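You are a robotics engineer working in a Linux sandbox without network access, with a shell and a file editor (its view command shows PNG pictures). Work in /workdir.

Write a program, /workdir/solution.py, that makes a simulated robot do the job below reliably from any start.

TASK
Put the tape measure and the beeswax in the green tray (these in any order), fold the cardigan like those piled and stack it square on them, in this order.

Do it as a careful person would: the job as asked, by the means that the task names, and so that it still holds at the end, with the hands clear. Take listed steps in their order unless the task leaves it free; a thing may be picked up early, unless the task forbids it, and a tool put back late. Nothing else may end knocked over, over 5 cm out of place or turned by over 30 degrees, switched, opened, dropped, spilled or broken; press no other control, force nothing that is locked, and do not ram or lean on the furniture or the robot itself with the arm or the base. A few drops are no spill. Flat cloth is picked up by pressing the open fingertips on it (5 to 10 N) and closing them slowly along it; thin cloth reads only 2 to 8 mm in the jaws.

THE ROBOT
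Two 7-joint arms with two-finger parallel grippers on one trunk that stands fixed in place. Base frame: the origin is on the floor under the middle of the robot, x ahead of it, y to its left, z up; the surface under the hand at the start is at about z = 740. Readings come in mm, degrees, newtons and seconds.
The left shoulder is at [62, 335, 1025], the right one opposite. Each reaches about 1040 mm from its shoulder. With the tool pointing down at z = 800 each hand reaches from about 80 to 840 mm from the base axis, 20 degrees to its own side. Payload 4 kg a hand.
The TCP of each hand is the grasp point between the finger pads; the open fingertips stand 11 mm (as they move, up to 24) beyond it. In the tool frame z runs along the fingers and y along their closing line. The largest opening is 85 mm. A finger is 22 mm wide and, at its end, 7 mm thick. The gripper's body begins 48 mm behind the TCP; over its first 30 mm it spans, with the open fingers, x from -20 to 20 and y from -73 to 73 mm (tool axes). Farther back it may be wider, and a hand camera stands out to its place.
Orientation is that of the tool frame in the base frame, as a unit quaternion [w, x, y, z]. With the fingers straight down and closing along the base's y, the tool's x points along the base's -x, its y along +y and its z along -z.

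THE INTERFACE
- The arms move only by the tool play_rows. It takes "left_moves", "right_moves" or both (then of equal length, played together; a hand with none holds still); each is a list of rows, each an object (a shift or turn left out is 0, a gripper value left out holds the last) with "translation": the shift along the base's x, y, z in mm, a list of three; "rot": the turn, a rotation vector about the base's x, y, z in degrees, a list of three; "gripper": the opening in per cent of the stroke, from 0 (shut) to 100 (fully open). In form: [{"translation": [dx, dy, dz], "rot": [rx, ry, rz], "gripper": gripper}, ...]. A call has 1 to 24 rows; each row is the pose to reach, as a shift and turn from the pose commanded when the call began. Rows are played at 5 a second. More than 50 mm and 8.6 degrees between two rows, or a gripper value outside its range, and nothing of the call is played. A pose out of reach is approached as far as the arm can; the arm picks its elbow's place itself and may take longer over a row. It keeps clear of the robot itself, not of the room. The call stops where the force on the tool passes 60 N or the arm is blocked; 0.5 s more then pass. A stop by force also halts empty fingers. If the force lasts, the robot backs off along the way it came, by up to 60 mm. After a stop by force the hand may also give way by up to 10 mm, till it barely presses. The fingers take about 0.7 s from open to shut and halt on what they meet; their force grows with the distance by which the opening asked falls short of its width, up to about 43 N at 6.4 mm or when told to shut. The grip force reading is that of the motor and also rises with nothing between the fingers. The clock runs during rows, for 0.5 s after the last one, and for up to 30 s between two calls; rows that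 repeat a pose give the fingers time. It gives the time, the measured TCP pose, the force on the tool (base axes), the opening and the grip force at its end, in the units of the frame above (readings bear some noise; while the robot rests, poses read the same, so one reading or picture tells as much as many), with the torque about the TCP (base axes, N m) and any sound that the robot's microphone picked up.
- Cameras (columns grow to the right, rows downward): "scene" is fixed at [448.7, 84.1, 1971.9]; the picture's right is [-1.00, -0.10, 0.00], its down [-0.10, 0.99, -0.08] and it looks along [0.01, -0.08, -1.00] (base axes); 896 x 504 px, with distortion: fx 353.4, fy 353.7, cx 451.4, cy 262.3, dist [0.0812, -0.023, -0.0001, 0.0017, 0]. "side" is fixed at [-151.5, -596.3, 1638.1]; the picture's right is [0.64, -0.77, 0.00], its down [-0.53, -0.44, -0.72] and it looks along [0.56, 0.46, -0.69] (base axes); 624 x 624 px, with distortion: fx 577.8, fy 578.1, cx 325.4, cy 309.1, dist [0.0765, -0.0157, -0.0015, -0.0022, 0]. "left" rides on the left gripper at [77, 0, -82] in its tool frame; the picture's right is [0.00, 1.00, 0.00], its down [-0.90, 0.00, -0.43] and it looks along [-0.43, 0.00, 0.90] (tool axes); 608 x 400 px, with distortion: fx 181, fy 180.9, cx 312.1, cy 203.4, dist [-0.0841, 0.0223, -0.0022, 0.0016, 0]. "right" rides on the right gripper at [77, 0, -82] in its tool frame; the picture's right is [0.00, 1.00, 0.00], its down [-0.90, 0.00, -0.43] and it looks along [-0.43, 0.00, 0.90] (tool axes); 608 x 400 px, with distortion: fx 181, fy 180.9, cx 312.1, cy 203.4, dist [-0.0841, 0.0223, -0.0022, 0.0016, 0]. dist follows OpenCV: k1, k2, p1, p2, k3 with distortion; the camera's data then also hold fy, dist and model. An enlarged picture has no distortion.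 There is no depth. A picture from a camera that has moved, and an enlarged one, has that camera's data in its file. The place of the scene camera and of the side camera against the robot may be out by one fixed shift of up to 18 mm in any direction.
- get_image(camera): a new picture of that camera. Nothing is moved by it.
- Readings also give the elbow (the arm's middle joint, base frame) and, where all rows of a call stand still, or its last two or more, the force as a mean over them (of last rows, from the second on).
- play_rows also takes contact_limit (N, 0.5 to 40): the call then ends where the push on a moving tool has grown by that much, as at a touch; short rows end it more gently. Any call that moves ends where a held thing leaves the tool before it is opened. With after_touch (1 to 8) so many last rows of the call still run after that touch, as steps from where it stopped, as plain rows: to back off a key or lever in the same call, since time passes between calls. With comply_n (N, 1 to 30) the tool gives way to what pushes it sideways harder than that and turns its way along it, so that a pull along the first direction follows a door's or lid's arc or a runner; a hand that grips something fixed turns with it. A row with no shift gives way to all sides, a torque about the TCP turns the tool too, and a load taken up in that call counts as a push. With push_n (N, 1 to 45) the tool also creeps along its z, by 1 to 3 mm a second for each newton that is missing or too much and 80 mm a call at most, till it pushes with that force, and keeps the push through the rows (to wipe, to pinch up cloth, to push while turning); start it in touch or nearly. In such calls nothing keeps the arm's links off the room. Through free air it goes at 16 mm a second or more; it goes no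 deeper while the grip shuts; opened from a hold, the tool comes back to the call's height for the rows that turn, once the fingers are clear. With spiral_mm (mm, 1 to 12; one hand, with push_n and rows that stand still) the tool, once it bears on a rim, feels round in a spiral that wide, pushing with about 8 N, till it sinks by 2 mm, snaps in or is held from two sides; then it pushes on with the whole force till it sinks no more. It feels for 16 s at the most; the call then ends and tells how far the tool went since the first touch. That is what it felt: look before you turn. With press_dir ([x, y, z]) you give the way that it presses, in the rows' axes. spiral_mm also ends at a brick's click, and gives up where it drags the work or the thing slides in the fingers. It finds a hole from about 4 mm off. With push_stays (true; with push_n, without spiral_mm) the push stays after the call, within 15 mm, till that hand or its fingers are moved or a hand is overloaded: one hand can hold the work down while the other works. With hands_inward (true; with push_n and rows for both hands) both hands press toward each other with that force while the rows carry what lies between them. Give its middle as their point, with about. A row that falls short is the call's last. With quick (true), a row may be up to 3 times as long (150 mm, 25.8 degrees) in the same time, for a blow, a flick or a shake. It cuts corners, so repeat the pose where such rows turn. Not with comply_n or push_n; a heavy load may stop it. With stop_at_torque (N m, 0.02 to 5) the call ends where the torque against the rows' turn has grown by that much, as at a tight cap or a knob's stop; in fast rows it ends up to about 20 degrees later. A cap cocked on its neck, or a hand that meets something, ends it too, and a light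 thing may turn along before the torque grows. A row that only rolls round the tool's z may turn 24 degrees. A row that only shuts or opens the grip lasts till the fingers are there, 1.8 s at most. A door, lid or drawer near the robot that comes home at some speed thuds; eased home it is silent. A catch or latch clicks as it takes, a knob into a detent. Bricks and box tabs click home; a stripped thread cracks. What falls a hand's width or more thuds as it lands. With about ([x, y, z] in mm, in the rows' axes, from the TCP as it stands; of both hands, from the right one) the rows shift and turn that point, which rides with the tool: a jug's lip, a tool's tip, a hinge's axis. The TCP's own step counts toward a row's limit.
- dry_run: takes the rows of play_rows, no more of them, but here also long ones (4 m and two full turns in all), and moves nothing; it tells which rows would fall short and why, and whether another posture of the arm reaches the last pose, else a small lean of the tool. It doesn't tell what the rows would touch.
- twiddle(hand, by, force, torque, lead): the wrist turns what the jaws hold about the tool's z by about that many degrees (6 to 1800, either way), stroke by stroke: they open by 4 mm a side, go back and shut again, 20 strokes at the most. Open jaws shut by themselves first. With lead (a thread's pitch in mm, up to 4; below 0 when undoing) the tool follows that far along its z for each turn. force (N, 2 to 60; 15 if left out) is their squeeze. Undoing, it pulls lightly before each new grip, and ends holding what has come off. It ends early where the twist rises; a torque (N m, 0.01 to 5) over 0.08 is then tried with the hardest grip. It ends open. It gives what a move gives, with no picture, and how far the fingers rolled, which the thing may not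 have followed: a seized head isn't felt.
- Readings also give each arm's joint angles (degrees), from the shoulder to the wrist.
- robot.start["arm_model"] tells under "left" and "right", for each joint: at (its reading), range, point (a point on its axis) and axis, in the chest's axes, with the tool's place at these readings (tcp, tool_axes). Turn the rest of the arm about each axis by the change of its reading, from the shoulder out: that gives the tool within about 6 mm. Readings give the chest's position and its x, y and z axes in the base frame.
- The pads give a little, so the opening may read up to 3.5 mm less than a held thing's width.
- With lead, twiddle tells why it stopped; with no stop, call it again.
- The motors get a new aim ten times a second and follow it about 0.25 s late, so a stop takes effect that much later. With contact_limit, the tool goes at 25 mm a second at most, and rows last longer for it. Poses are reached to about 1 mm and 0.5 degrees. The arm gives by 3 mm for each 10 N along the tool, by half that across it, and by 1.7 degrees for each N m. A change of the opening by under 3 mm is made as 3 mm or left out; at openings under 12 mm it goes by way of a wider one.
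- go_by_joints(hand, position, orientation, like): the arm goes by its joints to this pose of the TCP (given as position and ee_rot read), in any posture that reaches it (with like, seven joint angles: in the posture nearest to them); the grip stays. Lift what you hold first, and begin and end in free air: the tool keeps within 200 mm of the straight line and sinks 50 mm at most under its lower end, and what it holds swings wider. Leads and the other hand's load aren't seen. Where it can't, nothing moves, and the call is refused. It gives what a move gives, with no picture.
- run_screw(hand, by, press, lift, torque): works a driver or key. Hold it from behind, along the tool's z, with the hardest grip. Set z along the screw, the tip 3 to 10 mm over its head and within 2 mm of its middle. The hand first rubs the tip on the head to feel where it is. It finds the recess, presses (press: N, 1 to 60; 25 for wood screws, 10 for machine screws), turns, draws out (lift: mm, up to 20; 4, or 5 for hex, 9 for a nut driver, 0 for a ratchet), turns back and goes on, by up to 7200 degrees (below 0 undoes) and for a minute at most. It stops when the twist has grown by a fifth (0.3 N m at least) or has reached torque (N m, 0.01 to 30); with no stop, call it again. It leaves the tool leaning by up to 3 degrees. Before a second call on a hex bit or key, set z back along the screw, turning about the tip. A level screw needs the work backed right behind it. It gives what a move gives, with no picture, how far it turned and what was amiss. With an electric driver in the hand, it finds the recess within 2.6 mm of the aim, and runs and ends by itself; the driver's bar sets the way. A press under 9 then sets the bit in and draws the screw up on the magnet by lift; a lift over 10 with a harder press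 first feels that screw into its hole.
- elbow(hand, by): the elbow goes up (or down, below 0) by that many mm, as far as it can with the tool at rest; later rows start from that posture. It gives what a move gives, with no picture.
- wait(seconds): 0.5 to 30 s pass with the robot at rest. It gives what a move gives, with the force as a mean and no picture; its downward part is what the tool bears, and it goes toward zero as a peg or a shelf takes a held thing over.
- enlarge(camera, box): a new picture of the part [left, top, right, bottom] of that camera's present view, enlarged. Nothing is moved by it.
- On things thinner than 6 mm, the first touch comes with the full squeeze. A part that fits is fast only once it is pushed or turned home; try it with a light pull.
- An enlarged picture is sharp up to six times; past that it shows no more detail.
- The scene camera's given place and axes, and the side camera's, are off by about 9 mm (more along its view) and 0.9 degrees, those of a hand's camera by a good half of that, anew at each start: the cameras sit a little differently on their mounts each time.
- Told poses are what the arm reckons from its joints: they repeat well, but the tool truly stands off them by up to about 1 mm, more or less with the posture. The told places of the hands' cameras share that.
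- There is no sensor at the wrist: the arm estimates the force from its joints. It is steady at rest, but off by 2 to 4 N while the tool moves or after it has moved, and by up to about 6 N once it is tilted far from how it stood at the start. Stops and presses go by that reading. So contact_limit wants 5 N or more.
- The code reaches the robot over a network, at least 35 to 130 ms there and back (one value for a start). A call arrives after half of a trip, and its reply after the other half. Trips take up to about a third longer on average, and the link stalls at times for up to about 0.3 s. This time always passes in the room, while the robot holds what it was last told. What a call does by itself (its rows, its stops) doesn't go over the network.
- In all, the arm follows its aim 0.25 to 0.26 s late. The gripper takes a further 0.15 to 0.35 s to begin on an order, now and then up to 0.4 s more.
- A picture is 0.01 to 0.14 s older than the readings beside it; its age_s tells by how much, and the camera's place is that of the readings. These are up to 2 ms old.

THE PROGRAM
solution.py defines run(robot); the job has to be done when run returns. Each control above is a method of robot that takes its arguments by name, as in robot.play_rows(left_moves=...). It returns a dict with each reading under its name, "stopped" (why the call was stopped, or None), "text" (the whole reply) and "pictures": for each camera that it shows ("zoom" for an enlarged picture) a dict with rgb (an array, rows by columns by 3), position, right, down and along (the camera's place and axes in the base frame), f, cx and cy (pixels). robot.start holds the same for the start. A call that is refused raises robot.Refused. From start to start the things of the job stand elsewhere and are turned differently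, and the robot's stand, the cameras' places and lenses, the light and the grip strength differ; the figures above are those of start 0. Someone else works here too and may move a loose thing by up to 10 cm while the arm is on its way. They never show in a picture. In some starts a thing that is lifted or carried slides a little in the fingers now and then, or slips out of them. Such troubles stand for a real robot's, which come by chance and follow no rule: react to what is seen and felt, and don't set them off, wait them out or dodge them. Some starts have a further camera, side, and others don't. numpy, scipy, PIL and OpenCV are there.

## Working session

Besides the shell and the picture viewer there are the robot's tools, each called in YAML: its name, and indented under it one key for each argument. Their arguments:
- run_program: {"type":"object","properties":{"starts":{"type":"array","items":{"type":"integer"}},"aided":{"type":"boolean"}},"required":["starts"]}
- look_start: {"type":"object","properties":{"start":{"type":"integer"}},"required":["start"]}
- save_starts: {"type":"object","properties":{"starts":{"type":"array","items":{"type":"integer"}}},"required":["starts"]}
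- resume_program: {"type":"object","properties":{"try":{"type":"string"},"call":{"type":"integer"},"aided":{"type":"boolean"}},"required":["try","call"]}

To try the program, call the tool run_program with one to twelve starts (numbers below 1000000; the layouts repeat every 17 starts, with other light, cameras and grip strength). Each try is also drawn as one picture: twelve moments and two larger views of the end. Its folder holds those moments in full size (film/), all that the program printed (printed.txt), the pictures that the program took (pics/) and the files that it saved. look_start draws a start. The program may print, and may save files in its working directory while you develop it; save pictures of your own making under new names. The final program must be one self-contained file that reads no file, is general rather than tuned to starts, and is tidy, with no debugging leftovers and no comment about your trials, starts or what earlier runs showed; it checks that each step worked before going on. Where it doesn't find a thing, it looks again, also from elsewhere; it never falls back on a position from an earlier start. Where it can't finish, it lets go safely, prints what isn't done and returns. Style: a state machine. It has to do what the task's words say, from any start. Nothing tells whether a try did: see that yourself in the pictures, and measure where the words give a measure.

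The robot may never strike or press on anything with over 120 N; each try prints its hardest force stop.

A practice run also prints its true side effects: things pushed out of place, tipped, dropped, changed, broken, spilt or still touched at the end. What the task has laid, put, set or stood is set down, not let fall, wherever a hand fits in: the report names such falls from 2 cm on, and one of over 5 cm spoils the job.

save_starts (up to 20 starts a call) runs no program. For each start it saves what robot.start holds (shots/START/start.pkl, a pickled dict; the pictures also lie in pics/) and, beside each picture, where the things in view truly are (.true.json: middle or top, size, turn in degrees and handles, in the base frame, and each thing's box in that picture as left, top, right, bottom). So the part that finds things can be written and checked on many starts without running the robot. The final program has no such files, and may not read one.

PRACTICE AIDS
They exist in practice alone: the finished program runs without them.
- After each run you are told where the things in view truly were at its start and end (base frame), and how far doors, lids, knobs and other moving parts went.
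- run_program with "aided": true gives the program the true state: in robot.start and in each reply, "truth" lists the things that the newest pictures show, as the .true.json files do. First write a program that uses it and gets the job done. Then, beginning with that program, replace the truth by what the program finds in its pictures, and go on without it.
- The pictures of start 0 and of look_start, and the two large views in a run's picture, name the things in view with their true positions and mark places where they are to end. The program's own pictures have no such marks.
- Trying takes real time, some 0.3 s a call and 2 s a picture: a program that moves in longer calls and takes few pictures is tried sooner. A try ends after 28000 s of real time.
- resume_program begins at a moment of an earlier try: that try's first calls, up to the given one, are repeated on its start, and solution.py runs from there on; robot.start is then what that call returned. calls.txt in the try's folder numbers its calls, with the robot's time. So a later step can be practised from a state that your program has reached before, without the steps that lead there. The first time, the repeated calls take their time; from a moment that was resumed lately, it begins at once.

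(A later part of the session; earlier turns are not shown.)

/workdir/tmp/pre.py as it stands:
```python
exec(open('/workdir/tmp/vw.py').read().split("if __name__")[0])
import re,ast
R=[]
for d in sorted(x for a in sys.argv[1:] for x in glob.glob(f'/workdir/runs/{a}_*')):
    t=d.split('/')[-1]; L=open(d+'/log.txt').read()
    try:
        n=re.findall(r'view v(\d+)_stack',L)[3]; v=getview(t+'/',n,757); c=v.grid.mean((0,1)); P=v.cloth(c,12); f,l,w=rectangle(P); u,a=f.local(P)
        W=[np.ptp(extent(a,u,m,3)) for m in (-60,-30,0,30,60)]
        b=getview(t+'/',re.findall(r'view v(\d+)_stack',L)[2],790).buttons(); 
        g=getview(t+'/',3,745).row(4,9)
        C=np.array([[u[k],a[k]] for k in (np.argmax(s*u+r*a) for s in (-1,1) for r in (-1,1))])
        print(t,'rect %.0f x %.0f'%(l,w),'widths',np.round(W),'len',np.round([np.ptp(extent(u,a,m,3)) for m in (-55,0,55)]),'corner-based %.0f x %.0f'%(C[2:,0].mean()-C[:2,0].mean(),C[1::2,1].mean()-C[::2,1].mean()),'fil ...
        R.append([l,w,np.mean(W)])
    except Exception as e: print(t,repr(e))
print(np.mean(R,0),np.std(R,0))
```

View /workdir/tmp/b.png

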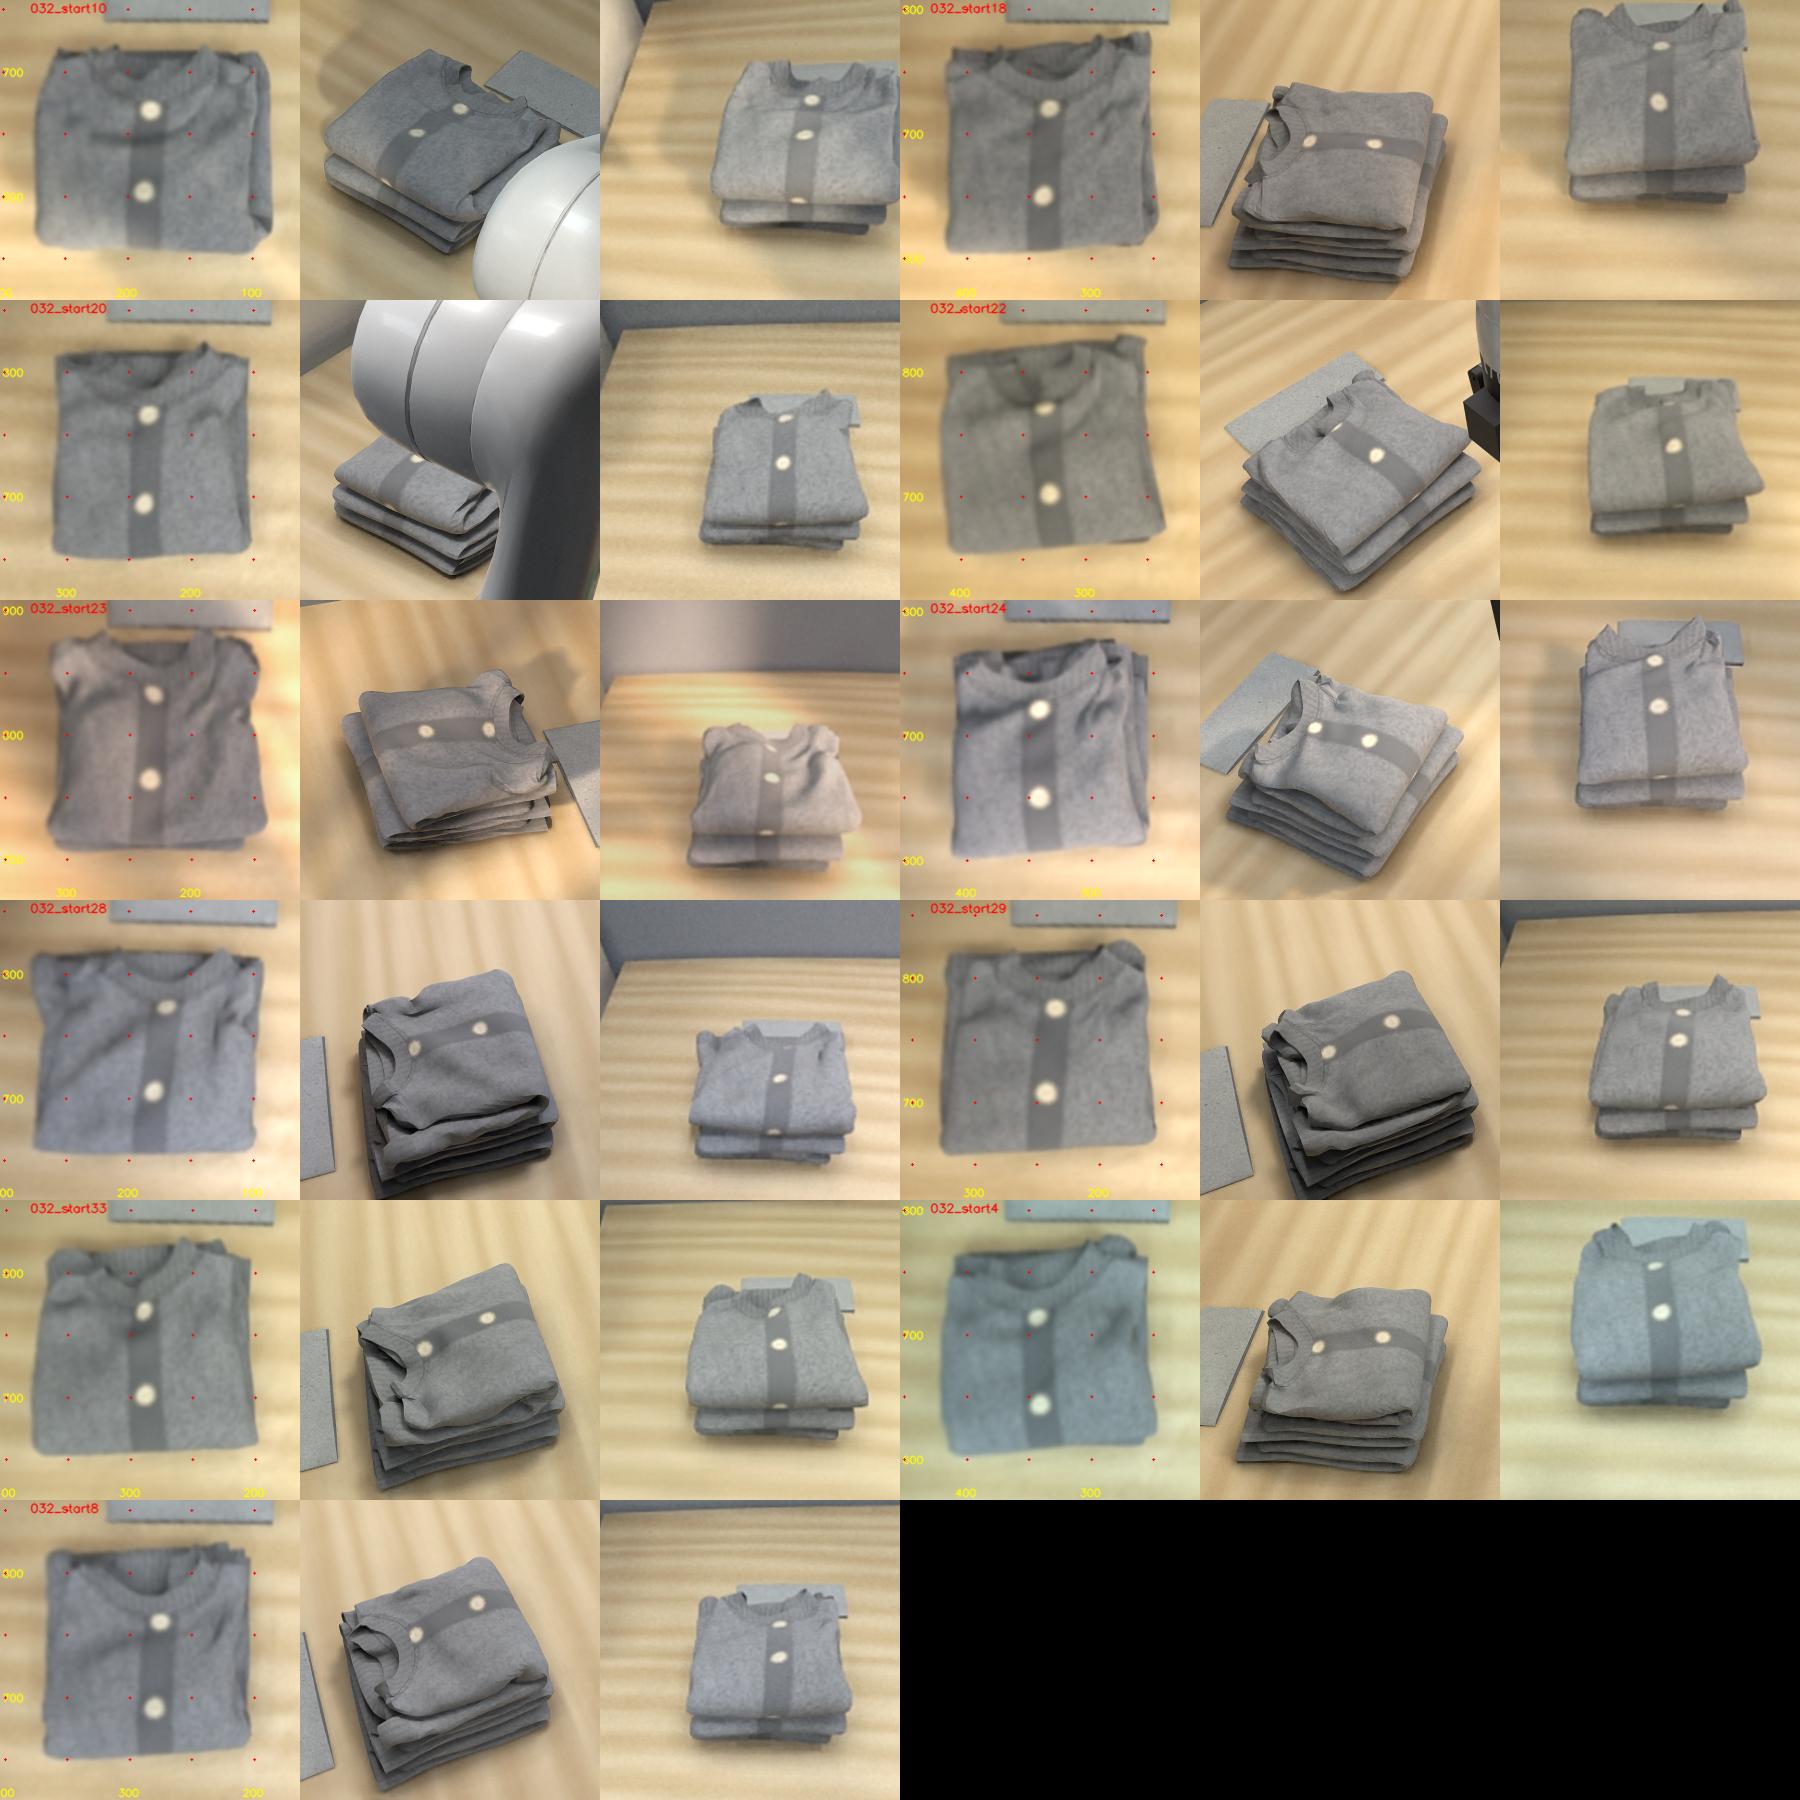

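View /workdir/tmp/a.png

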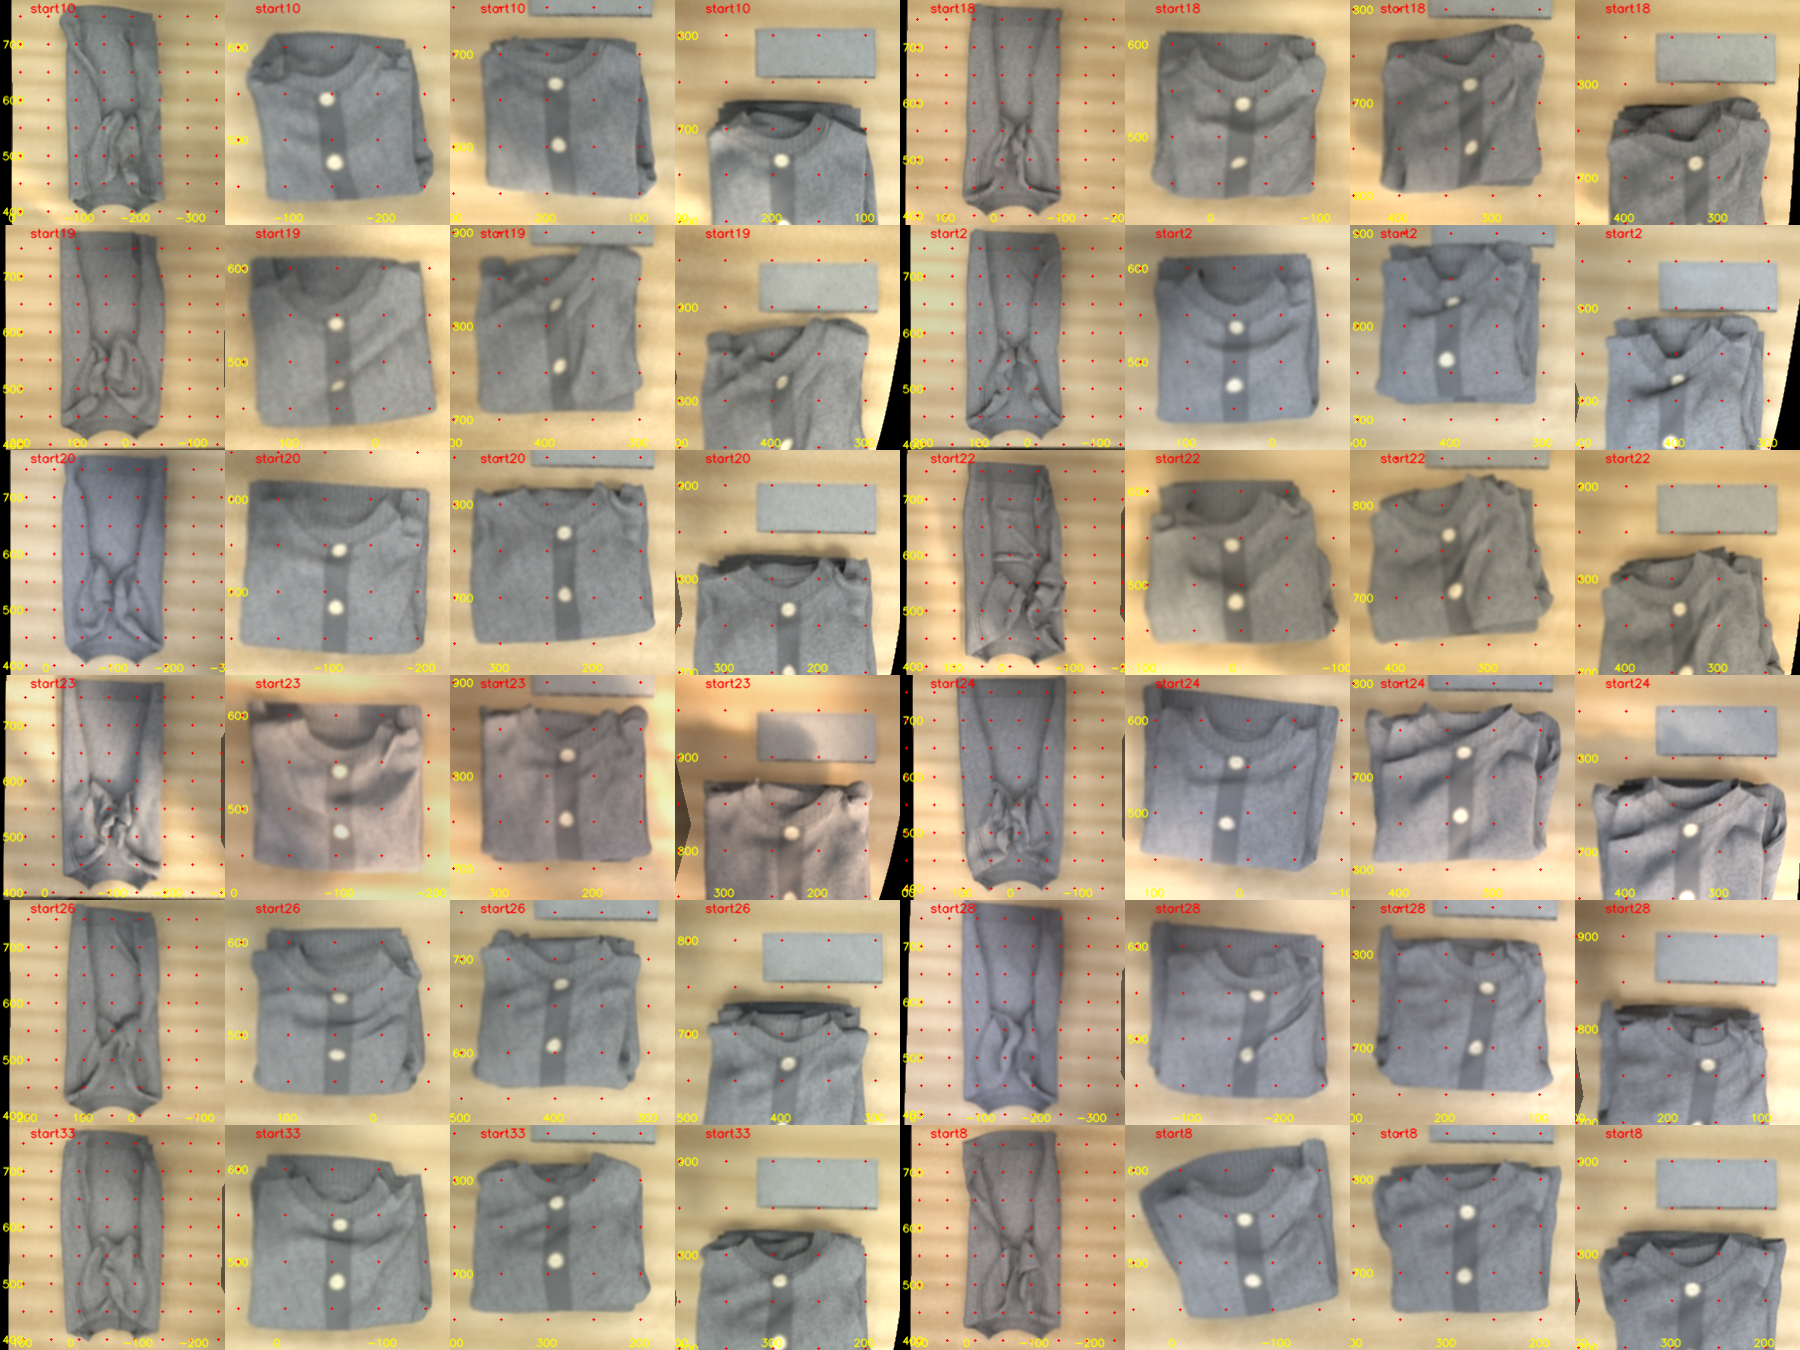

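```bash
cd /workdir; python3 tmp/len.py 032; python3 tmp/pre.py 032; ls runs/034_start2; cat runs/034_start2/printed.txt | tail -30; cat build.py; ls dev; cat dev/*.py | head -150
```

```text
032_start10 goal err [-2. -1.] -0° pre len 176 hands [45. 46.] near [-84. -72.] far [76. 85.] len 159 wid 167 hand-near 124 far-hand 35 centre [-10.  -1.] neck 64
032_start18 goal err [-2. -0.] -1° pre len 185 hands [47. 49.] near [-83. -71.] far [80. 95.] len 164 wid 160 hand-near 125 far-hand 39 centre [-6.  2.] neck 67
032_start19 IndexError('list index out of range')
032_start20 goal err [-2. -0.] -1° pre len 177 hands [48. 42.] near [-84. -76.] far [63. 75.] len 149 wid 155 hand-near 125 far-hand 24 centre [-12.   0.] neck 56
032_start22 goal err [-2.  0.] -1° pre len 175 hands [48. 43.] near [-78. -70.] far [81. 82.] len 156 wid 170 hand-near 120 far-hand 36 centre [-8. -0.] neck 54
032_start23 goal err [-1.  0.] -1° pre len 178 hands [49. 46.] near [-68. -65.] far [84. 85.] len 151 wid 166 hand-near 114 far-hand 37 centre [ 1. -2.] neck 87
032_start24 goal err [-1.  1.] -1° pre len 181 hands [50. 48.] near [-83. -77.] far [79. 82.] len 160 wid 146 hand-near 129 far-hand 31 centre [-10.   1.] neck 60
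032_start28 goal err [-1.  0.] -2° pre len 178 hands [48. 50.] near [-77. -76.] far [73. 78.] len 153 wid 176 hand-near 126 far-hand 26 centre [-13.  -3.] neck 65
032_start29 goal err [-0.  0.] -1° pre len 177 hands [47. 45.] near [-78. -78.] far [74. 79.] len 154 wid 160 hand-near 124 far-hand 31 centre [-10.   2.] neck 56
032_start33 goal err [-1.  2.] -1° pre len 182 hands [50. 47.] near [-78. -78.] far [75. 80.] len 156 wid 163 hand-near 127 far-hand 29 centre [-15.   7.] neck 43
032_start4 goal err [-2.  1.] -1° pre len 178 hands [47. 44.] near [-81. -71.] far [77. 85.] len 157 wid 151 hand-near 122 far-hand 35 centre [-9.  5.] neck 65
032_start8 goal err [-1.  0.] 0° pre len 180 hands [45. 45.] near [-80. -76.] far [78. 80.] len 157 wid 162 hand-near 123 far-hand 34 centre [-17.   3.] neck 58
032_start10 rect 171 x 186 widths [182. 185. 182. 177. 177.] len [165. 170. 171.] corner-based 150 x 176 fill 0.95 pile gap 67.0 own 66.3
032_start18 rect 180 x 170 widths [164. 163. 163. 164. 167.] len [172. 175. 172.] corner-based 166 x 158 fill 0.94 pile gap 66.7 own 65.2
032_start19 rect 177 x 170 widths [166. 164. 162. 162. 160.] len [172. 176. 177.] corner-based 164 x 153 fill 0.95 pile gap 66.3 own 65.6
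032_start20 rect 173 x 155 widths [153. 150. 146. 144. 153.] len [161. 170. 170.] corner-based 156 x 143 fill 0.93 pile gap 67.0 own 66.2
032_start22 rect 171 x 169 widths [168. 166. 166. 163. 161.] len [163. 168. 169.] corner-based 162 x 159 fill 0.96 pile gap 66.6 own 67.5
032_start23 rect 174 x 169 widths [169. 157. 158. 158. 166.] len [157. 170. 167.] corner-based 155 x 156 fill 0.90 pile gap 66.6 own 66.9
032_start24 rect 176 x 158 widths [154. 152. 148. 148. 144.] len [170. 174. 174.] corner-based 164 x 143 fill 0.94 pile gap 67.2 own 71.1
032_start28 rect 174 x 185 widths [168. 172. 172. 175. 179.] len [173. 172. 169.] corner-based 164 x 169 fill 0.92 pile gap 67.3 own 68.6
032_start29 rect 173 x 167 widths [165. 165. 164. 164. 162.] len [165. 170. 170.] corner-based 160 x 160 fill 0.96 pile gap 67.0 own 68.5
032_start33 rect 178 x 176 widths [171. 168. 165. 162. 158.] len [177. 177. 174.] corner-based 166 x 154 fill 0.93 pile gap 67.2 own 68.2
032_start4 rect 175 x 170 widths [168. 168. 162. 161. 158.] len [170. 173. 174.] corner-based 165 x 150 fill 0.95 pile gap 66.9 own 64.5
032_start8 rect 176 x 168 widths [162. 162. 160. 164. 165.] len [170. 172. 172.] corner-based 163 x 159 fill 0.95 pile gap 67.1 own 68.2
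[174.9 170.1 163.4] [2.5 8.8 8.1]
calls.txt
end_left.pkl
end_side.png
film
film.png
log.txt
pics
printed.txt
solution.py
states.txt
v01_survey.pkl
v02_survey.pkl
v03_survey.pkl
v04_survey.pkl
v05_survey.pkl
v06_survey.pkl
v07_survey.pkl
v08_survey.pkl
v09_survey.pkl
v10_survey.pkl
v11_survey.pkl
v12_put_away.pkl
v13_put_away.pkl
v14_put_away.pkl
v15_put_away.pkl
v16_put_away.pkl
v17_put_away.pkl
v18_put_away.pkl
v19_put_away.pkl
v20_put_away.pkl
v21_put_away.pkl
v22_put_away.pkl
v23_put_away.pkl
v24_put_away.pkl
v25_put_away.pkl
v26_turn_over.pkl
v27_turn_over.pkl
v28_turn_over.pkl
v29_check_lay.pkl
v30_check_lay.pkl
v31_fold_sides.pkl
v32_fold_sides.pkl
v33_held.pkl
v34_fold_sides.pkl
v35_fold_sides.pkl
v36_fold_sides.pkl
v37_held.pkl
v38_fold_sides.pkl
v39_fold_sides.pkl
v40_fold_in_half.pkl
v41_fold_in_half.pkl
v42_fold_in_half.pkl
v43_stack.pkl
v44_stack.pkl
v45_stack.pkl
v46_stack.pkl
v47_stack.pkl
v48_stack.pkl
v49_laid.pkl
v50_laid.pkl
v51_check_stack.pkl
v52_put_away.pkl
v53_put_away.pkl
v54_put_away.pkl
v55_put_away.pkl
v56_far.pkl
stack: the right hand fell short of [839. 292. 913.]
"""build.py [final] [stop=a,b] [from=TRY:STATE[:N],...] [extra=file,...]"""
import sys,glob,ast,re
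opt=dict(a.split('=',1) if '=' in a else (a,1) for a in sys.argv[1:])
src=''.join(open(f).read().rstrip('\n')+'\n\n\n' for f in sorted(glob.glob('/workdir/src/*.py'))).rstrip('\n')+'\n'
if 'final' not in opt:
    res=[]
    for spec in opt['from'].split(',') if 'from' in opt else []:
        t,s,*n=spec.split(':'); n=int(n[0]) if n else 0
        L=[l for l in open(f'/workdir/runs/{t}/states.txt') if l.split("'")[1]==s][n].strip()
        T=[l for l in open(f'/workdir/runs/{t}/log.txt') if l.startswith(f'STATE {s} ')][n].split()[5]
        res.append(f'({T}, {t!r}, {L})'); print(t,'resume at call',L.split(',')[0][1:],'t',T)
    states=[m for m in re.findall(r'return (?:self\.\w+ if [^\n]* else )?self\.(\w+)\n',src)+re.findall(r'return self\.(\w+) if',src)+["survey","turn_over"]]
    src+=f"\nSTATES={sorted(set(states))!r}\nSTOP_AT={opt.get('stop','').split(',')!r}\nRESUMES=[{', '.join(res)}]\n"
    if 'extra' in opt: src+=''.join(open(f'/workdir/dev/{f}.py').read() for f in opt['extra'].split(','))
    src+=open('/workdir/dev/hooks.py').read()
compile(src,'solution.py','exec'); open('/workdir/solution.py','w').write(src)
cuff.py
e1.py
e10.py
e2.py
e3.py
e4.py
e5.py
e6.py
e7.py
e8.py
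e9.py
flip.py
hooks.py
lib.py
pat.py
probe.py
pz.py
snap.py
span.py
var.py

_grip = Arms.grip
def _snap(job, tag):
    r = job.robot
    P = job.frame.point(110, 80, 770); c = r.get_image(camera="right")["pictures"]["right"]
    d = P - c["position"]; z = d @ c["along"]; u, v = c["cx"] + c["f"] * (d @ c["right"]) / z, c["cy"] + c["f"] * (d @ c["down"]) / z; k = c["f"] * 190 / z
    p = r.enlarge(camera="right", box=[int(max(0, u - k)), int(max(0, v - .7 * k)), int(min(608, u + k)), int(min(400, v + .7 * k))])["pictures"]["zoom"]["rgb"]
    _J["k"] = _J.get("k", 0) + 1; cv2.imwrite("s%02d_%s.png" % (_J["k"], tag), p[:, :, ::-1])
def fold_over(arms, hand, place, target, yaws, height, opening, further=lambda: 0):
    job = _J["job"]
    arms.move({"right": [Way(job.frame.point(110, -190, TABLE + 90), leaning(Y, 35) * upright(-90))]})
    place, target = at(place, TABLE + 8), at(target, TABLE + 16)
    back, closing = unit(at(place - target, 0)), level(yaws[0] + 90)
    first = level_reach(hand, place, upright(yaws[0]))
    last = leaning(back, 15) * level_reach(hand, target, upright(yaws[1]))
    arms.move({hand: [Way(place + 66 * Z, first, opening), Way(place, first)]})
    arms.pinch({hand: -np.sign(closing @ back) * closing}, opening)
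    start, turn = arms.tip(hand), (last * first.inv()).as_rotvec()
    count = int(6 + np.linalg.norm(target - start) / 45)
    ways = [Way(start + (target - start) * (1 - np.cos(np.pi * k)) / 2 + height * np.sin(np.pi * k) * Z, Rot.from_rotvec(k * turn) * first, 0) for k in np.arange(1, count + 1) / count]
    for part in (ways[:4], ways[4:7], ways[7:9], ways[9:]):
        arms.move({hand: part}); _snap(job, "arc")
    arms.grip({hand: 25}); _snap(job, "open")
    a, b = [arms.shifted(hand, shift - 10 * back) for shift in ([-5, 0, 20], [-50, 0, 70])]
    arms.move({hand: [a]}); _snap(job, "up")
    arms.move({hand: [b]}); _snap(job, "away")
    STOP_AT.append("fold_sides")
def run(robot):
    a = Arms(robot)
    T = {t["name"]: t for t in robot.start["truth"]}
    c = T["grey cardigan"]
    neck, cen = np.array(c["neck"]), np.array(c["centre"])
    u = (neck - cen); u[2] = 0; u /= np.linalg.norm(u); v = A(-u[1], u[0], 0)
    ang = np.degrees(np.arctan2(u[1], u[0]))
    a.zoom("side", (690, 334, 770), 150)
    G = {"left": neck - 45 * u + 125 * v, "right": neck - 45 * u - 125 * v}
    S = {"left": 1, "right": -1}
    a.path({h: [(G[h] + A(0, 0, 200), tool(S[h] * 90), 60), (None, tool(S[h] * 180 + ang), 60), (G[h] + A(0, 0, 32), None, None)] for h in HANDS})
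    a.rep("above")
    a.snap("left")
    a.grip({h: [60] * 6 for h in HANDS}, push_n=7); a.rep("pressed"); print(a.last["text"])
    a.grip({h: list(np.linspace(55, 0, 12)) + [0, 0] for h in HANDS}, push_n=7); a.rep("shut"); print(a.last["text"])
    a.snap("left", "right")
    a.path({h: [(a.pos(h) + A(-30, 0, 80), None, None)] for h in HANDS}, step=20); a.rep("lift")
    a.snap("left", "side")
    a.path({h: [(A(500, a.pos(h)[1], 1160), None, None)] for h in HANDS}, step=25); a.rep("lift")
    a.snap("left", "side", "scene")
def run(robot):
    a = Arms(robot)
    a.path({h: [(A(470, 5 + S[h] * 180, 930), lean2(tool(S[h] * 90), S[h], 15), None)] for h in HANDS}, step=48, turn=8.4)
    neckfold(a, 437, 7, 76, 160, 330, top=0.9)
    look(a, "left", x=490, y=40, z=950); a.zoom("side", A(540, 5, 760), 150)
    a.path({h: [(A(540, 5 + S[h] * 180, 930), lean2(tool(S[h] * 120), S[h], 15), None)] for h in HANDS}, step=48, turn=8.4)
    carry3(a, 616, 7, 68, (690, 333), slope=12, opening=64, hang=135, end=52, lead=-15)
def run(robot):
    a = Arms(robot)
    c = truth(a)["grey cardigan"]
    neck, cen = np.array(c["neck"]), np.array(c["centre"])
    var = {8: "A", 26: "B", 25: "C"}[int(neck[1])]
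    u = (neck - cen); u[2] = 0; u /= np.linalg.norm(u); v = A(-u[1], u[0], 0)
    ang = np.degrees(np.arctan2(u[1], u[0]))
    V = 125 if var == "A" else 90
    du = 372 - (V - 55) * 0.44 - 368 - 15
    G = {h: neck + du * u + S[h] * V * v for h in HANDS}
    a.path({h: [(G[h] + A(-100, S[h] * 60, 250), tool(S[h] * 90), 60), (G[h] + A(0, S[h] * 60, 200), tool(S[h] * 200 + ang), 60), (G[h] + A(0, 0, 100), tool(S[h] * 270 + ang), 60), (G[h] + A(0, 0, 24), None, None)] for h in HANDS})
    a.rep("above " + var)
    a.snap("left")
    a.grip({h: [60] * 2 + [40, 20, 0] for h in HANDS}, push_n=7); a.brief("shut")
    a.snap("left")
    y0 = 10; xh = 760
    W = lambda h, x, z: A(x, y0 + S[h] * V, z)
    turn = 100 if var == "C" else 0
    a.path({h: [(a.pos(h) + A(-10, 0, 40), None, None), (W(h, 600, 1000), tool(S[h] * 270, (20, 0)), None), (W(h, xh + 10, 1135), tool(S[h] * (270 - turn), (40, 0)), None), (None, None, None), (None, None, None)] for h in HANDS}, step=35); a.brief("lift")
    a.snap("side")
    a.path({h: [(W(h, xh - 40, 1085), None, None), (W(h, xh - 200, 930), None, None), (W(h, xh - 350, 795), tool(S[h] * (270 - turn), (30, 0)), None), (W(h, xh - 375, 778), None, None)] for h in HANDS}, step=28); a.rep("laid")
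    a.snap("side")
    a.grip({h: [35] for h in HANDS})
    a.path({h: [(a.pos(h) + A(-30, 0, 30), None, None), (A(420, y0 + S[h] * 330, 1000), tool(S[h] * 200), None)] for h in HANDS}, step=45); a.brief("away")
    a.snap("left", "side", "scene")
    a.zoom("side", (560, 10, 745), 260)
def run(robot):
    a = Arms(robot)
    GL = A(660, 133, 767); GR = A(450, -160, 769)
    a.path({"left": [(GL + A(0, 0, 60), tool(180), 40), (GL, None, None)], "right": [(GR + A(0, 0, 60), tool(-180), 40), (GR, None, None)]}, step=48, turn=8); a.brief("above")
    a.snap("left", "right")
    pinch(a, {"left": (0, -12), "right": (0, 12)}); a.brief("shut")
    a.snap("left", "right")
    p = a.pos("right")
    a.play({"right": arc(p, A(450, -8, 782), 55, tool(-180), tool(-180, (0, -30)), 10)}); a.brief("right over")
    a.snap("side")
    a.grip({"right": [35]})
    a.path({"right": [(a.pos("right") + A(0, 20, 35), None, None), (A(480, -150, 1000), tool(-180), None)]}, step=48, turn=8)
    a.zoom("side", (540, 10, 745), 230)
    p = a.pos("left")
    a.play({"left": arc(p, A(660, 62, 778), 22, tool(180), tool(180, (0, 30)), 7)}); a.brief("left over")
    a.snap("left")
    a.grip({"left": [35]})
    a.path({"left": [(a.pos("left") + A(0, -20, 35), None, None), (A(560, 100, 980), tool(180), None)]}, step=48, turn=8); a.brief("away")
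    a.snap("left", "right")
    a.zoom("side", (540, 10, 745), 230)
def park(a, h):
    a.path({h: [(A(480, 10 + S[h] * 300, 1000), tool(S[h] * 180), None)]}, step=48, turn=8.4)
def overfold(a, h, x, v0, v1, height, lean, z0=767, start=40):
    s = S[h]; G = A(x, 10 + s * v0, z0)
    a.path({h: [(G + A(0, 0, 60), tool(s * 180), start), (G, None, None)]}, step=48, turn=8.4)
    pinch(a, {h: (0, -s * start * 0.3)}, start=start); a.brief("shut")
    a.play({h: arc(a.pos(h), A(x, 10 + s * v1, 780), height, tool(s * 180), tool(s * 180, (0, s * lean)), 10)}); a.brief("over")
    a.snap(h)
    a.grip({h: [35]})
    a.path({h: [(a.pos(h) + A(0, -s * 15, 35), None, None), (A(520, 10 + s * 60, 1000), tool(s * 180), None)]}, step=48, turn=8.4)
    a.snap(h); park(a, h)
def run(robot):
    a = Arms(robot)
    var = {8: 4, 26: 1, 25: 15, 15: 13, -4: 7}[int(frame(a)[0][1])]
    if var == 4:
        flip(a); a.snap("left"); park(a, "right")
        overfold(a, "left", 680, 122, -15, 60, 15)
        overfold(a, "right", 680, 122, -15, 60, 15)
    if var == 7:
        flip(a); a.snap("left")
        G = {h: A(675, 10 + S[h] * 122, 767) for h in HANDS}
        a.path({h: [(G[h] + A(0, 0, 60), tool(S[h] * 180), 40), (G[h], None, None)] for h in HANDS}, step=48, turn=8.4)
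        pinch(a, {h: (0, -S[h] * 12) for h in HANDS}); a.brief("shut")
        a.play({h: arc(a.pos(h), A(675, 10 + S[h] * 14, 780), 45, tool(S[h] * 180), tool(S[h] * 180, (0, -S[h] * 48)), 12) for h in HANDS}); a.rep("over")
        a.snap("left", "side")
        a.grip({h: [22] for h in HANDS})
        a.path({h: [(a.pos(h) + A(0, S[h] * 25, 50), None, None), (A(500, 10 + S[h] * 170, 1000), tool(S[h] * 180), None)] for h in HANDS}, step=48, turn=8.4)
        a.snap("left")
    if var == 1:
        flip(a, V=140); a.snap("left"); park(a, "right")
        overfold(a, "left", 470, 185, -5, 80, 15, z0=769, start=50)
        overfold(a, "right", 470, 185, -5, 80, 15, z0=769, start=50)
    if var in (13, 15):
        neck, u, v, ang = frame(a)
        V = 88
        def R(h, roll, spin):
            return tool(S[h] * 180, (0, -S[h] * roll)) * Rot.from_euler("z", S[h] * spin * SG, degrees=True)
        # the top end of the ridge (+x) has to turn up
        SG = 1
        if (R("left", 90, 90).apply([1, 0, 0]))[2] < 0: SG = -1
        for h in HANDS:
            G = neck - 42 * u + S[h] * V * v
            o = "right" if h == "left" else "left"
            if h == "left": a.path({"right": [(A(520, -300, 1000), tool(-100), None), (None, tool(-180), None)]}, step=48, turn=8.4)
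            a.path({h: [(G + A(-100, S[h] * 60, 200), tool(S[h] * 100), 60), (G + A(0, 0, 80), tool(S[h] * 180 + ang), 60), (G + A(0, 0, 24), None, None)]}, step=48, turn=8.4)
            pinch(a, {h: -S[h] * 23 * v}, start=60); a.brief("shut")
            if h == "left": a.path({h: [(a.pos(h) + A(0, 12, 6), R(h, 35, 0), None)]})
        D = 82
        W = lambda h, x, z: A(x, 10 + S[h] * D, z)
        a.path({h: [(W(h, 650, 810), R(h, 40, 0), None), (W(h, 600, 950), R(h, 80, 45), None), (W(h, 640, 1135), R(h, 90, 90), None), (None, None, None), (None, None, None)] for h in HANDS}, step=35); a.rep("hang")
```

```bash
cd /workdir; ls shots | head -30; f=$(ls shots/0/pics/*scene*.true.json | head -1); cat $f | python3 -m json.tool --compact | cut -c1-2500; tail -12 runs/034_start19/log.txt | cut -c1-900; cat dev/hooks.py dev/probe.py
```

```text
0
1
10
11
12
13
14
15
16
17
18
19
2
20
21
22
23
24
25
26
27
28
29
3
30
31
32
33
4
5
{"time_s":0.0,"things":[{"name":"tape measure","centre":[284.0,-422.0,751.0],"size":[52.0,52.0,22.0],"yaw":179.0,"tilt":0,"foot_top_z":[740.0,761.0],"box":[502,153,520,169]},{"name":"green tray","top":[611.0,-452.0,745.0],"size":[98.0,148.0],"yaw":8.0},{"name":"beeswax","centre":[345.0,-347.0,750.0],"size":[38.0,44.0,20.0],"yaw":96.0,"tilt":0,"foot_top_z":[740.0,760.0],"box":[484,174,497,186]},{"name":"grey cardigan","centre":[474.0,-90.0,742.0],"corners":[[357.0,259.0,742.0],[389.0,-448.0,742.0],[570.0,-333.0,741.0],[547.0,160.0,741.0]],"top_z":750.0,"own_corners":[[357.0,258.0,746.0],[389.0,-447.0,746.0],[623.0,-248.0,741.0],[608.0,80.0,741.0]],"lies_open":1.0,"neck":[657.0,-82.0,742.0],"box":[389,145,502,361]},{"name":"folded cardigan","centre":[640.0,234.0,778.0],"size":[184.0,183.0,26.0],"yaw":-89.0,"tilt":0,"foot_top_z":[766.0,791.0],"box":[358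,308,416,367]},{"name":"folded cardigan","centre":[646.0,242.0,753.0],"size":[184.0,183.0,26.0],"yaw":-91.0,"tilt":0,"foot_top_z":[739.0,767.0],"box":[357,340,407,368]},{"name":"green tray","centre":[611.0,-452.0,752.0],"size":[110.0,160.0,25.0],"yaw":8.0,"tilt":0,"foot_top_z":[740.0,765.0],"box":[403,118,435,166]}]}
    play t=254.5 n=1  | r [ 758. -356.  979.] miss 1 F[ 2.  1. -2.] w61.6 gf0
  view v53_put_away right [ 758.  -298.9    0. ] 764.0
    play t=255.3 n=1  | r [ 758. -355.  981.] miss 1 F[ 1. -1. -2.] w61.6 gf0
  view v54_put_away right [ 757.8 -299.4    0. ] 752.0
  tray [ 757.8 -299.4    0. ] 2.8
    play t=257.2 n=2  | l [868. 441. 941.] miss 1 F[-0.  1.  1.] w60.8 gf0
  view v55_far left [868.3 384.3 740. ] 808
    play t=261.1 n=12  | l [558. 403. 899.] miss 1 F[-2. -0.  3.] w60.8 gf0
TRUTH {'name': 'grey cardigan', 'centre': [792.0, 390.0, 807.0], 'corners': [[714.0, 469.0, 804.0], [730.0, 302.0, 802.0], [879.0, 296.0, 794.0], [874.0, 473.0, 800.0]], 'top_z': 835.0, 'own_corners': [[805.0, 398.0, 808.0], [858.0, 372.0, 812.0], [872.0, 345.0, 804.0], [822.0, 422.0, 795.0]], 'lies_open': 0.21, 'neck': [861.0, 382.0, 796.0]}
TRUTH {'name': 'folded cardigan', 'centre': [790.0, 383.0, 778.0], 'size': [184.0, 183.0, 26.0], 'yaw': -89.0, 'tilt': 0, 'foot_top_z': [766.0, 791.0]}
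TRUTH {'name': 'folded cardigan', 'centre': [796.0, 391.0, 753.0], 'size': [184.0, 183.0, 26.0], 'yaw': -91.0, 'tilt': 0, 'foot_top_z': [739.0, 767.0]}
END call 173 t 270.7 real 2148


# ================================================================ development hooks
import time as _time, pickle as _pickle, functools as _ft, builtins as _b, traceback as _tb, base64 as _b64
np.set_printoptions(precision=1, suppress=True, linewidth=200)
_log = open("log.txt", "w"); _t0 = _time.time(); _J = {"n": 0, "calls": 0, "views": []}
def note(*a):
    _log.write(" ".join(("%.1f" % x if isinstance(x, float) else str(x)) for x in a) + "\n"); _log.flush()
def print(*a):
    note("PRINT", *a); _b.print(*a)
def _draw(v):
    im = np.clip(v.rgb[:, :, ::-1] * (190 / np.percentile(v.rgb[v.seen], 85)), 0, 255).astype(np.uint8).copy(); im[~v.seen] //= 2
    return im
_shoot = Eyes.shoot
def _shoot2(self, hand, place, z, radius=300):
    v = _shoot(self, hand, place, z, radius)
    if _J.get("state") == "stack" and z == TABLE + 10:
        for t in self.arms.robot.get_image(camera=hand).get("truth", []):
            if t["name"] == "grey cardigan": note("  PRE", t["corners"], t["neck"], t["top_z"])
    _J["n"] += 1; name = "v%02d_%s" % (_J["n"], _J.get("state", ""))
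    note("  view", name, hand, np.array(place, float), z)
    _pickle.dump(dict(pic={k: x for k, x in v.camera.picture.items()}, opening=v.camera.opening, mount=self.mounts[hand], z=z, place=np.array(place, float), radius=radius, edge=self.edge), open(name + ".pkl", "wb"))
    return v
Eyes.shoot = _shoot2
_play = Arms._play
def _play2(self, rows, **o):
    try:
        return _play(self, rows, **o)
    finally:
        L = self.reading
        note("    play t=%.1f n=%d" % (L["t"], len(next(iter(rows.values())))), *o.items(), L["stopped"] or "", *["| %s %s miss %.0f F%s w%.1f gf%.0f" % (h[0], self.tip(h).round(), np.linalg.norm(self.tip(h) - rows[h][-1].tip), np.round(L[h + "_wrist_force"]), L[h + "_gripper_width"], L[h + "_grip_force"]) for h in rows])
        if not L["stopped"] and "push_n" not in o and any(np.linalg.norm(self.tip(h) - rows[h][-1].tip) > 12 for h in rows):
            note("      TEXT", [l for l in L["text"].split("\n") if "joint" in l or "elbow" in l or not l.startswith(("left_", "right_", "chest", "t:"))])
Arms._play = _play2
class _Count:
    def __init__(s, r): s._r = r
    def __getattr__(s, k):
        f = getattr(s._r, k)
        if k in ("start", "Refused"): return f
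        def g(**kw):
            _J["calls"] += 1; return f(**kw)
        return g
def _flat(x):
    if isinstance(x, Frame): return ("F", x.origin.tolist(), float(x.heading))
    if isinstance(x, np.ndarray): return ("A", x.tolist())
    if isinstance(x, np.floating): return float(x)
    if isinstance(x, tuple): return ("T", [_flat(y) for y in x])
    if isinstance(x, dict): return ("D", {k: _flat(y) for k, y in x.items()})
    return x
def _unflat(x):
    if isinstance(x, tuple) and x[0] == "F": return Frame(x[1], x[2])
    if isinstance(x, tuple) and x[0] == "A": return np.array(x[1])
    if isinstance(x, tuple) and x[0] == "T": return tuple(_unflat(y) for y in x[1])
    if isinstance(x, tuple) and x[0] == "D": return {k: _unflat(y) for k, y in x[1].items()}
    return x
def _wrap(name):
    f = getattr(Job, name)
    @_ft.wraps(f)
    def g(self):
        _J["state"] = name
        mem = {k: _flat(v) for k, v in self.__dict__.items() if k not in ("robot", "arms", "eyes", "loose", "tries")}
        mem["_mounts"] = {h: m.tolist() for h, m in self.eyes.mounts.items()}; mem["_edge"] = float(self.eyes.edge)
        open("states.txt", "a").write(repr((_J["calls"], name, mem)) + "\n")
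        note("STATE", name, "call", _J["calls"], "t", self.arms.reading["t"], "real %.0f" % (_time.time() - _t0))
        if name in STOP_AT: return None
        r = f(self)
        if name == "survey": note("  mounts", self.eyes.mounts, "edge", self.eyes.edge, "middle", self.middle, "pile", self.pile)
        if name == "put_away": note("  tray", self.tray.origin, self.tray.heading)
        return r
    setattr(Job, name, g)
for _n in STATES:
    if callable(getattr(Job, _n, None)): _wrap(_n)
def _zoom(robot, cam, P, half):
    c = robot.start["pictures"].get(cam) or robot.get_image(camera=cam)["pictures"][cam]
    d = np.array(P, float) - c["position"]; z = d @ c["along"]
    u, v = c["cx"] + c["f"] * (d @ c["right"]) / z, c["cy"] + c["f"] * (d @ c["down"]) / z
    k = c["f"] * half / z; H, W = c["rgb"].shape[:2]
    return robot.enlarge(camera=cam, box=[int(max(0, u - k)), int(max(0, v - k)), int(min(W, u + k)), int(min(H, v + k))])
def _finish(job, robot):
    if not job.folded: return
    P = at(job.frame.origin, 805)
    _J["state"] = "far"; job.eyes.look("left", job.frame.point(80, 0), 808, height=200, radius=200)
    job.arms.move({"left": [Way(at(P, 900) + [-230, 20, 0], leaning(X, 50) * upright(180))]})
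    r = robot.get_image(camera="left")
    for t in r.get("truth", []):
        if "cardigan" in t["name"]: note("TRUTH", t)
    _pickle.dump(r["pictures"]["left"], open("end_left.pkl", "wb"))
    job.arms.stand_by()
    r = _zoom(robot, "side", P, 150); cv2.imwrite("end_side.png", r["pictures"]["zoom"]["rgb"][:, :, ::-1])

def run(robot):
    job = Job(_Count(robot)); _J["job"] = job
    state = "survey"
    if RESUMES and robot.start["t"] > 1:
        _, _J["try"], (_J["calls"], state, mem) = min(RESUMES, key=lambda r: abs(r[0] - robot.start["t"]))
        note("RESUMED", _J["try"], robot.start["t"])
        job.eyes.mounts = {h: np.array(m) for h, m in mem.pop("_mounts").items()}; job.eyes.edge = mem.pop("_edge")
        if state != "put_away": job.loose = []
        for k, v in mem.items(): setattr(job, k, _unflat(v))
    try:
        job.work(getattr(job, state))
    except Exception:
        note(_tb.format_exc()); raise
    try: _finish(job, robot)
    except Exception: note(_tb.format_exc())
    note("END call", _J["calls"], "t", job.arms.reading["t"], "real %.0f" % (_time.time() - _t0))

_fold_over = fold_over
def fold_over(arms, hand, place, target, yaws, height, opening, leave, further=lambda: 0):
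    f = _J["job"].frame
    if f: note("  FOLD", hand, np.array(f.local(place)), np.array(f.local(target)), "frame", f.origin)
    def more():
        st = _J["state"]; _J["state"] = "held"
        m = further(); _J["state"] = st
        if m: note("  FURTHER", float(m))
        return m
    _fold_over(arms, hand, place, target, yaws, height, opening, leave, more)
_outline = Job.outline
def _outline2(self, hand, aside):
    u, v = _outline(self, hand, aside)
    note("  EDGES L", *[int(v[abs(u - t) < 5].max(initial=0)) for t in range(30, 340, 50)], "R", *[int(-v[abs(u - t) < 5].min(initial=0)) for t in range(30, 340, 50)], "len %.0f %.0f" % (u.min(), u.max()))
    return u, v
Job.outline = _outline2
_release = Hold.release
def _release2(self):
    st = _J["state"]
    if st == "stack" and self.station[2] > 785:
        _J["state"] = "laid"
        for h in HANDS: _J["job"].eyes.shoot(h, self.station[:3], 808, 150)
        _J["state"] = st
    _release(self)
Hold.release = _release2
```

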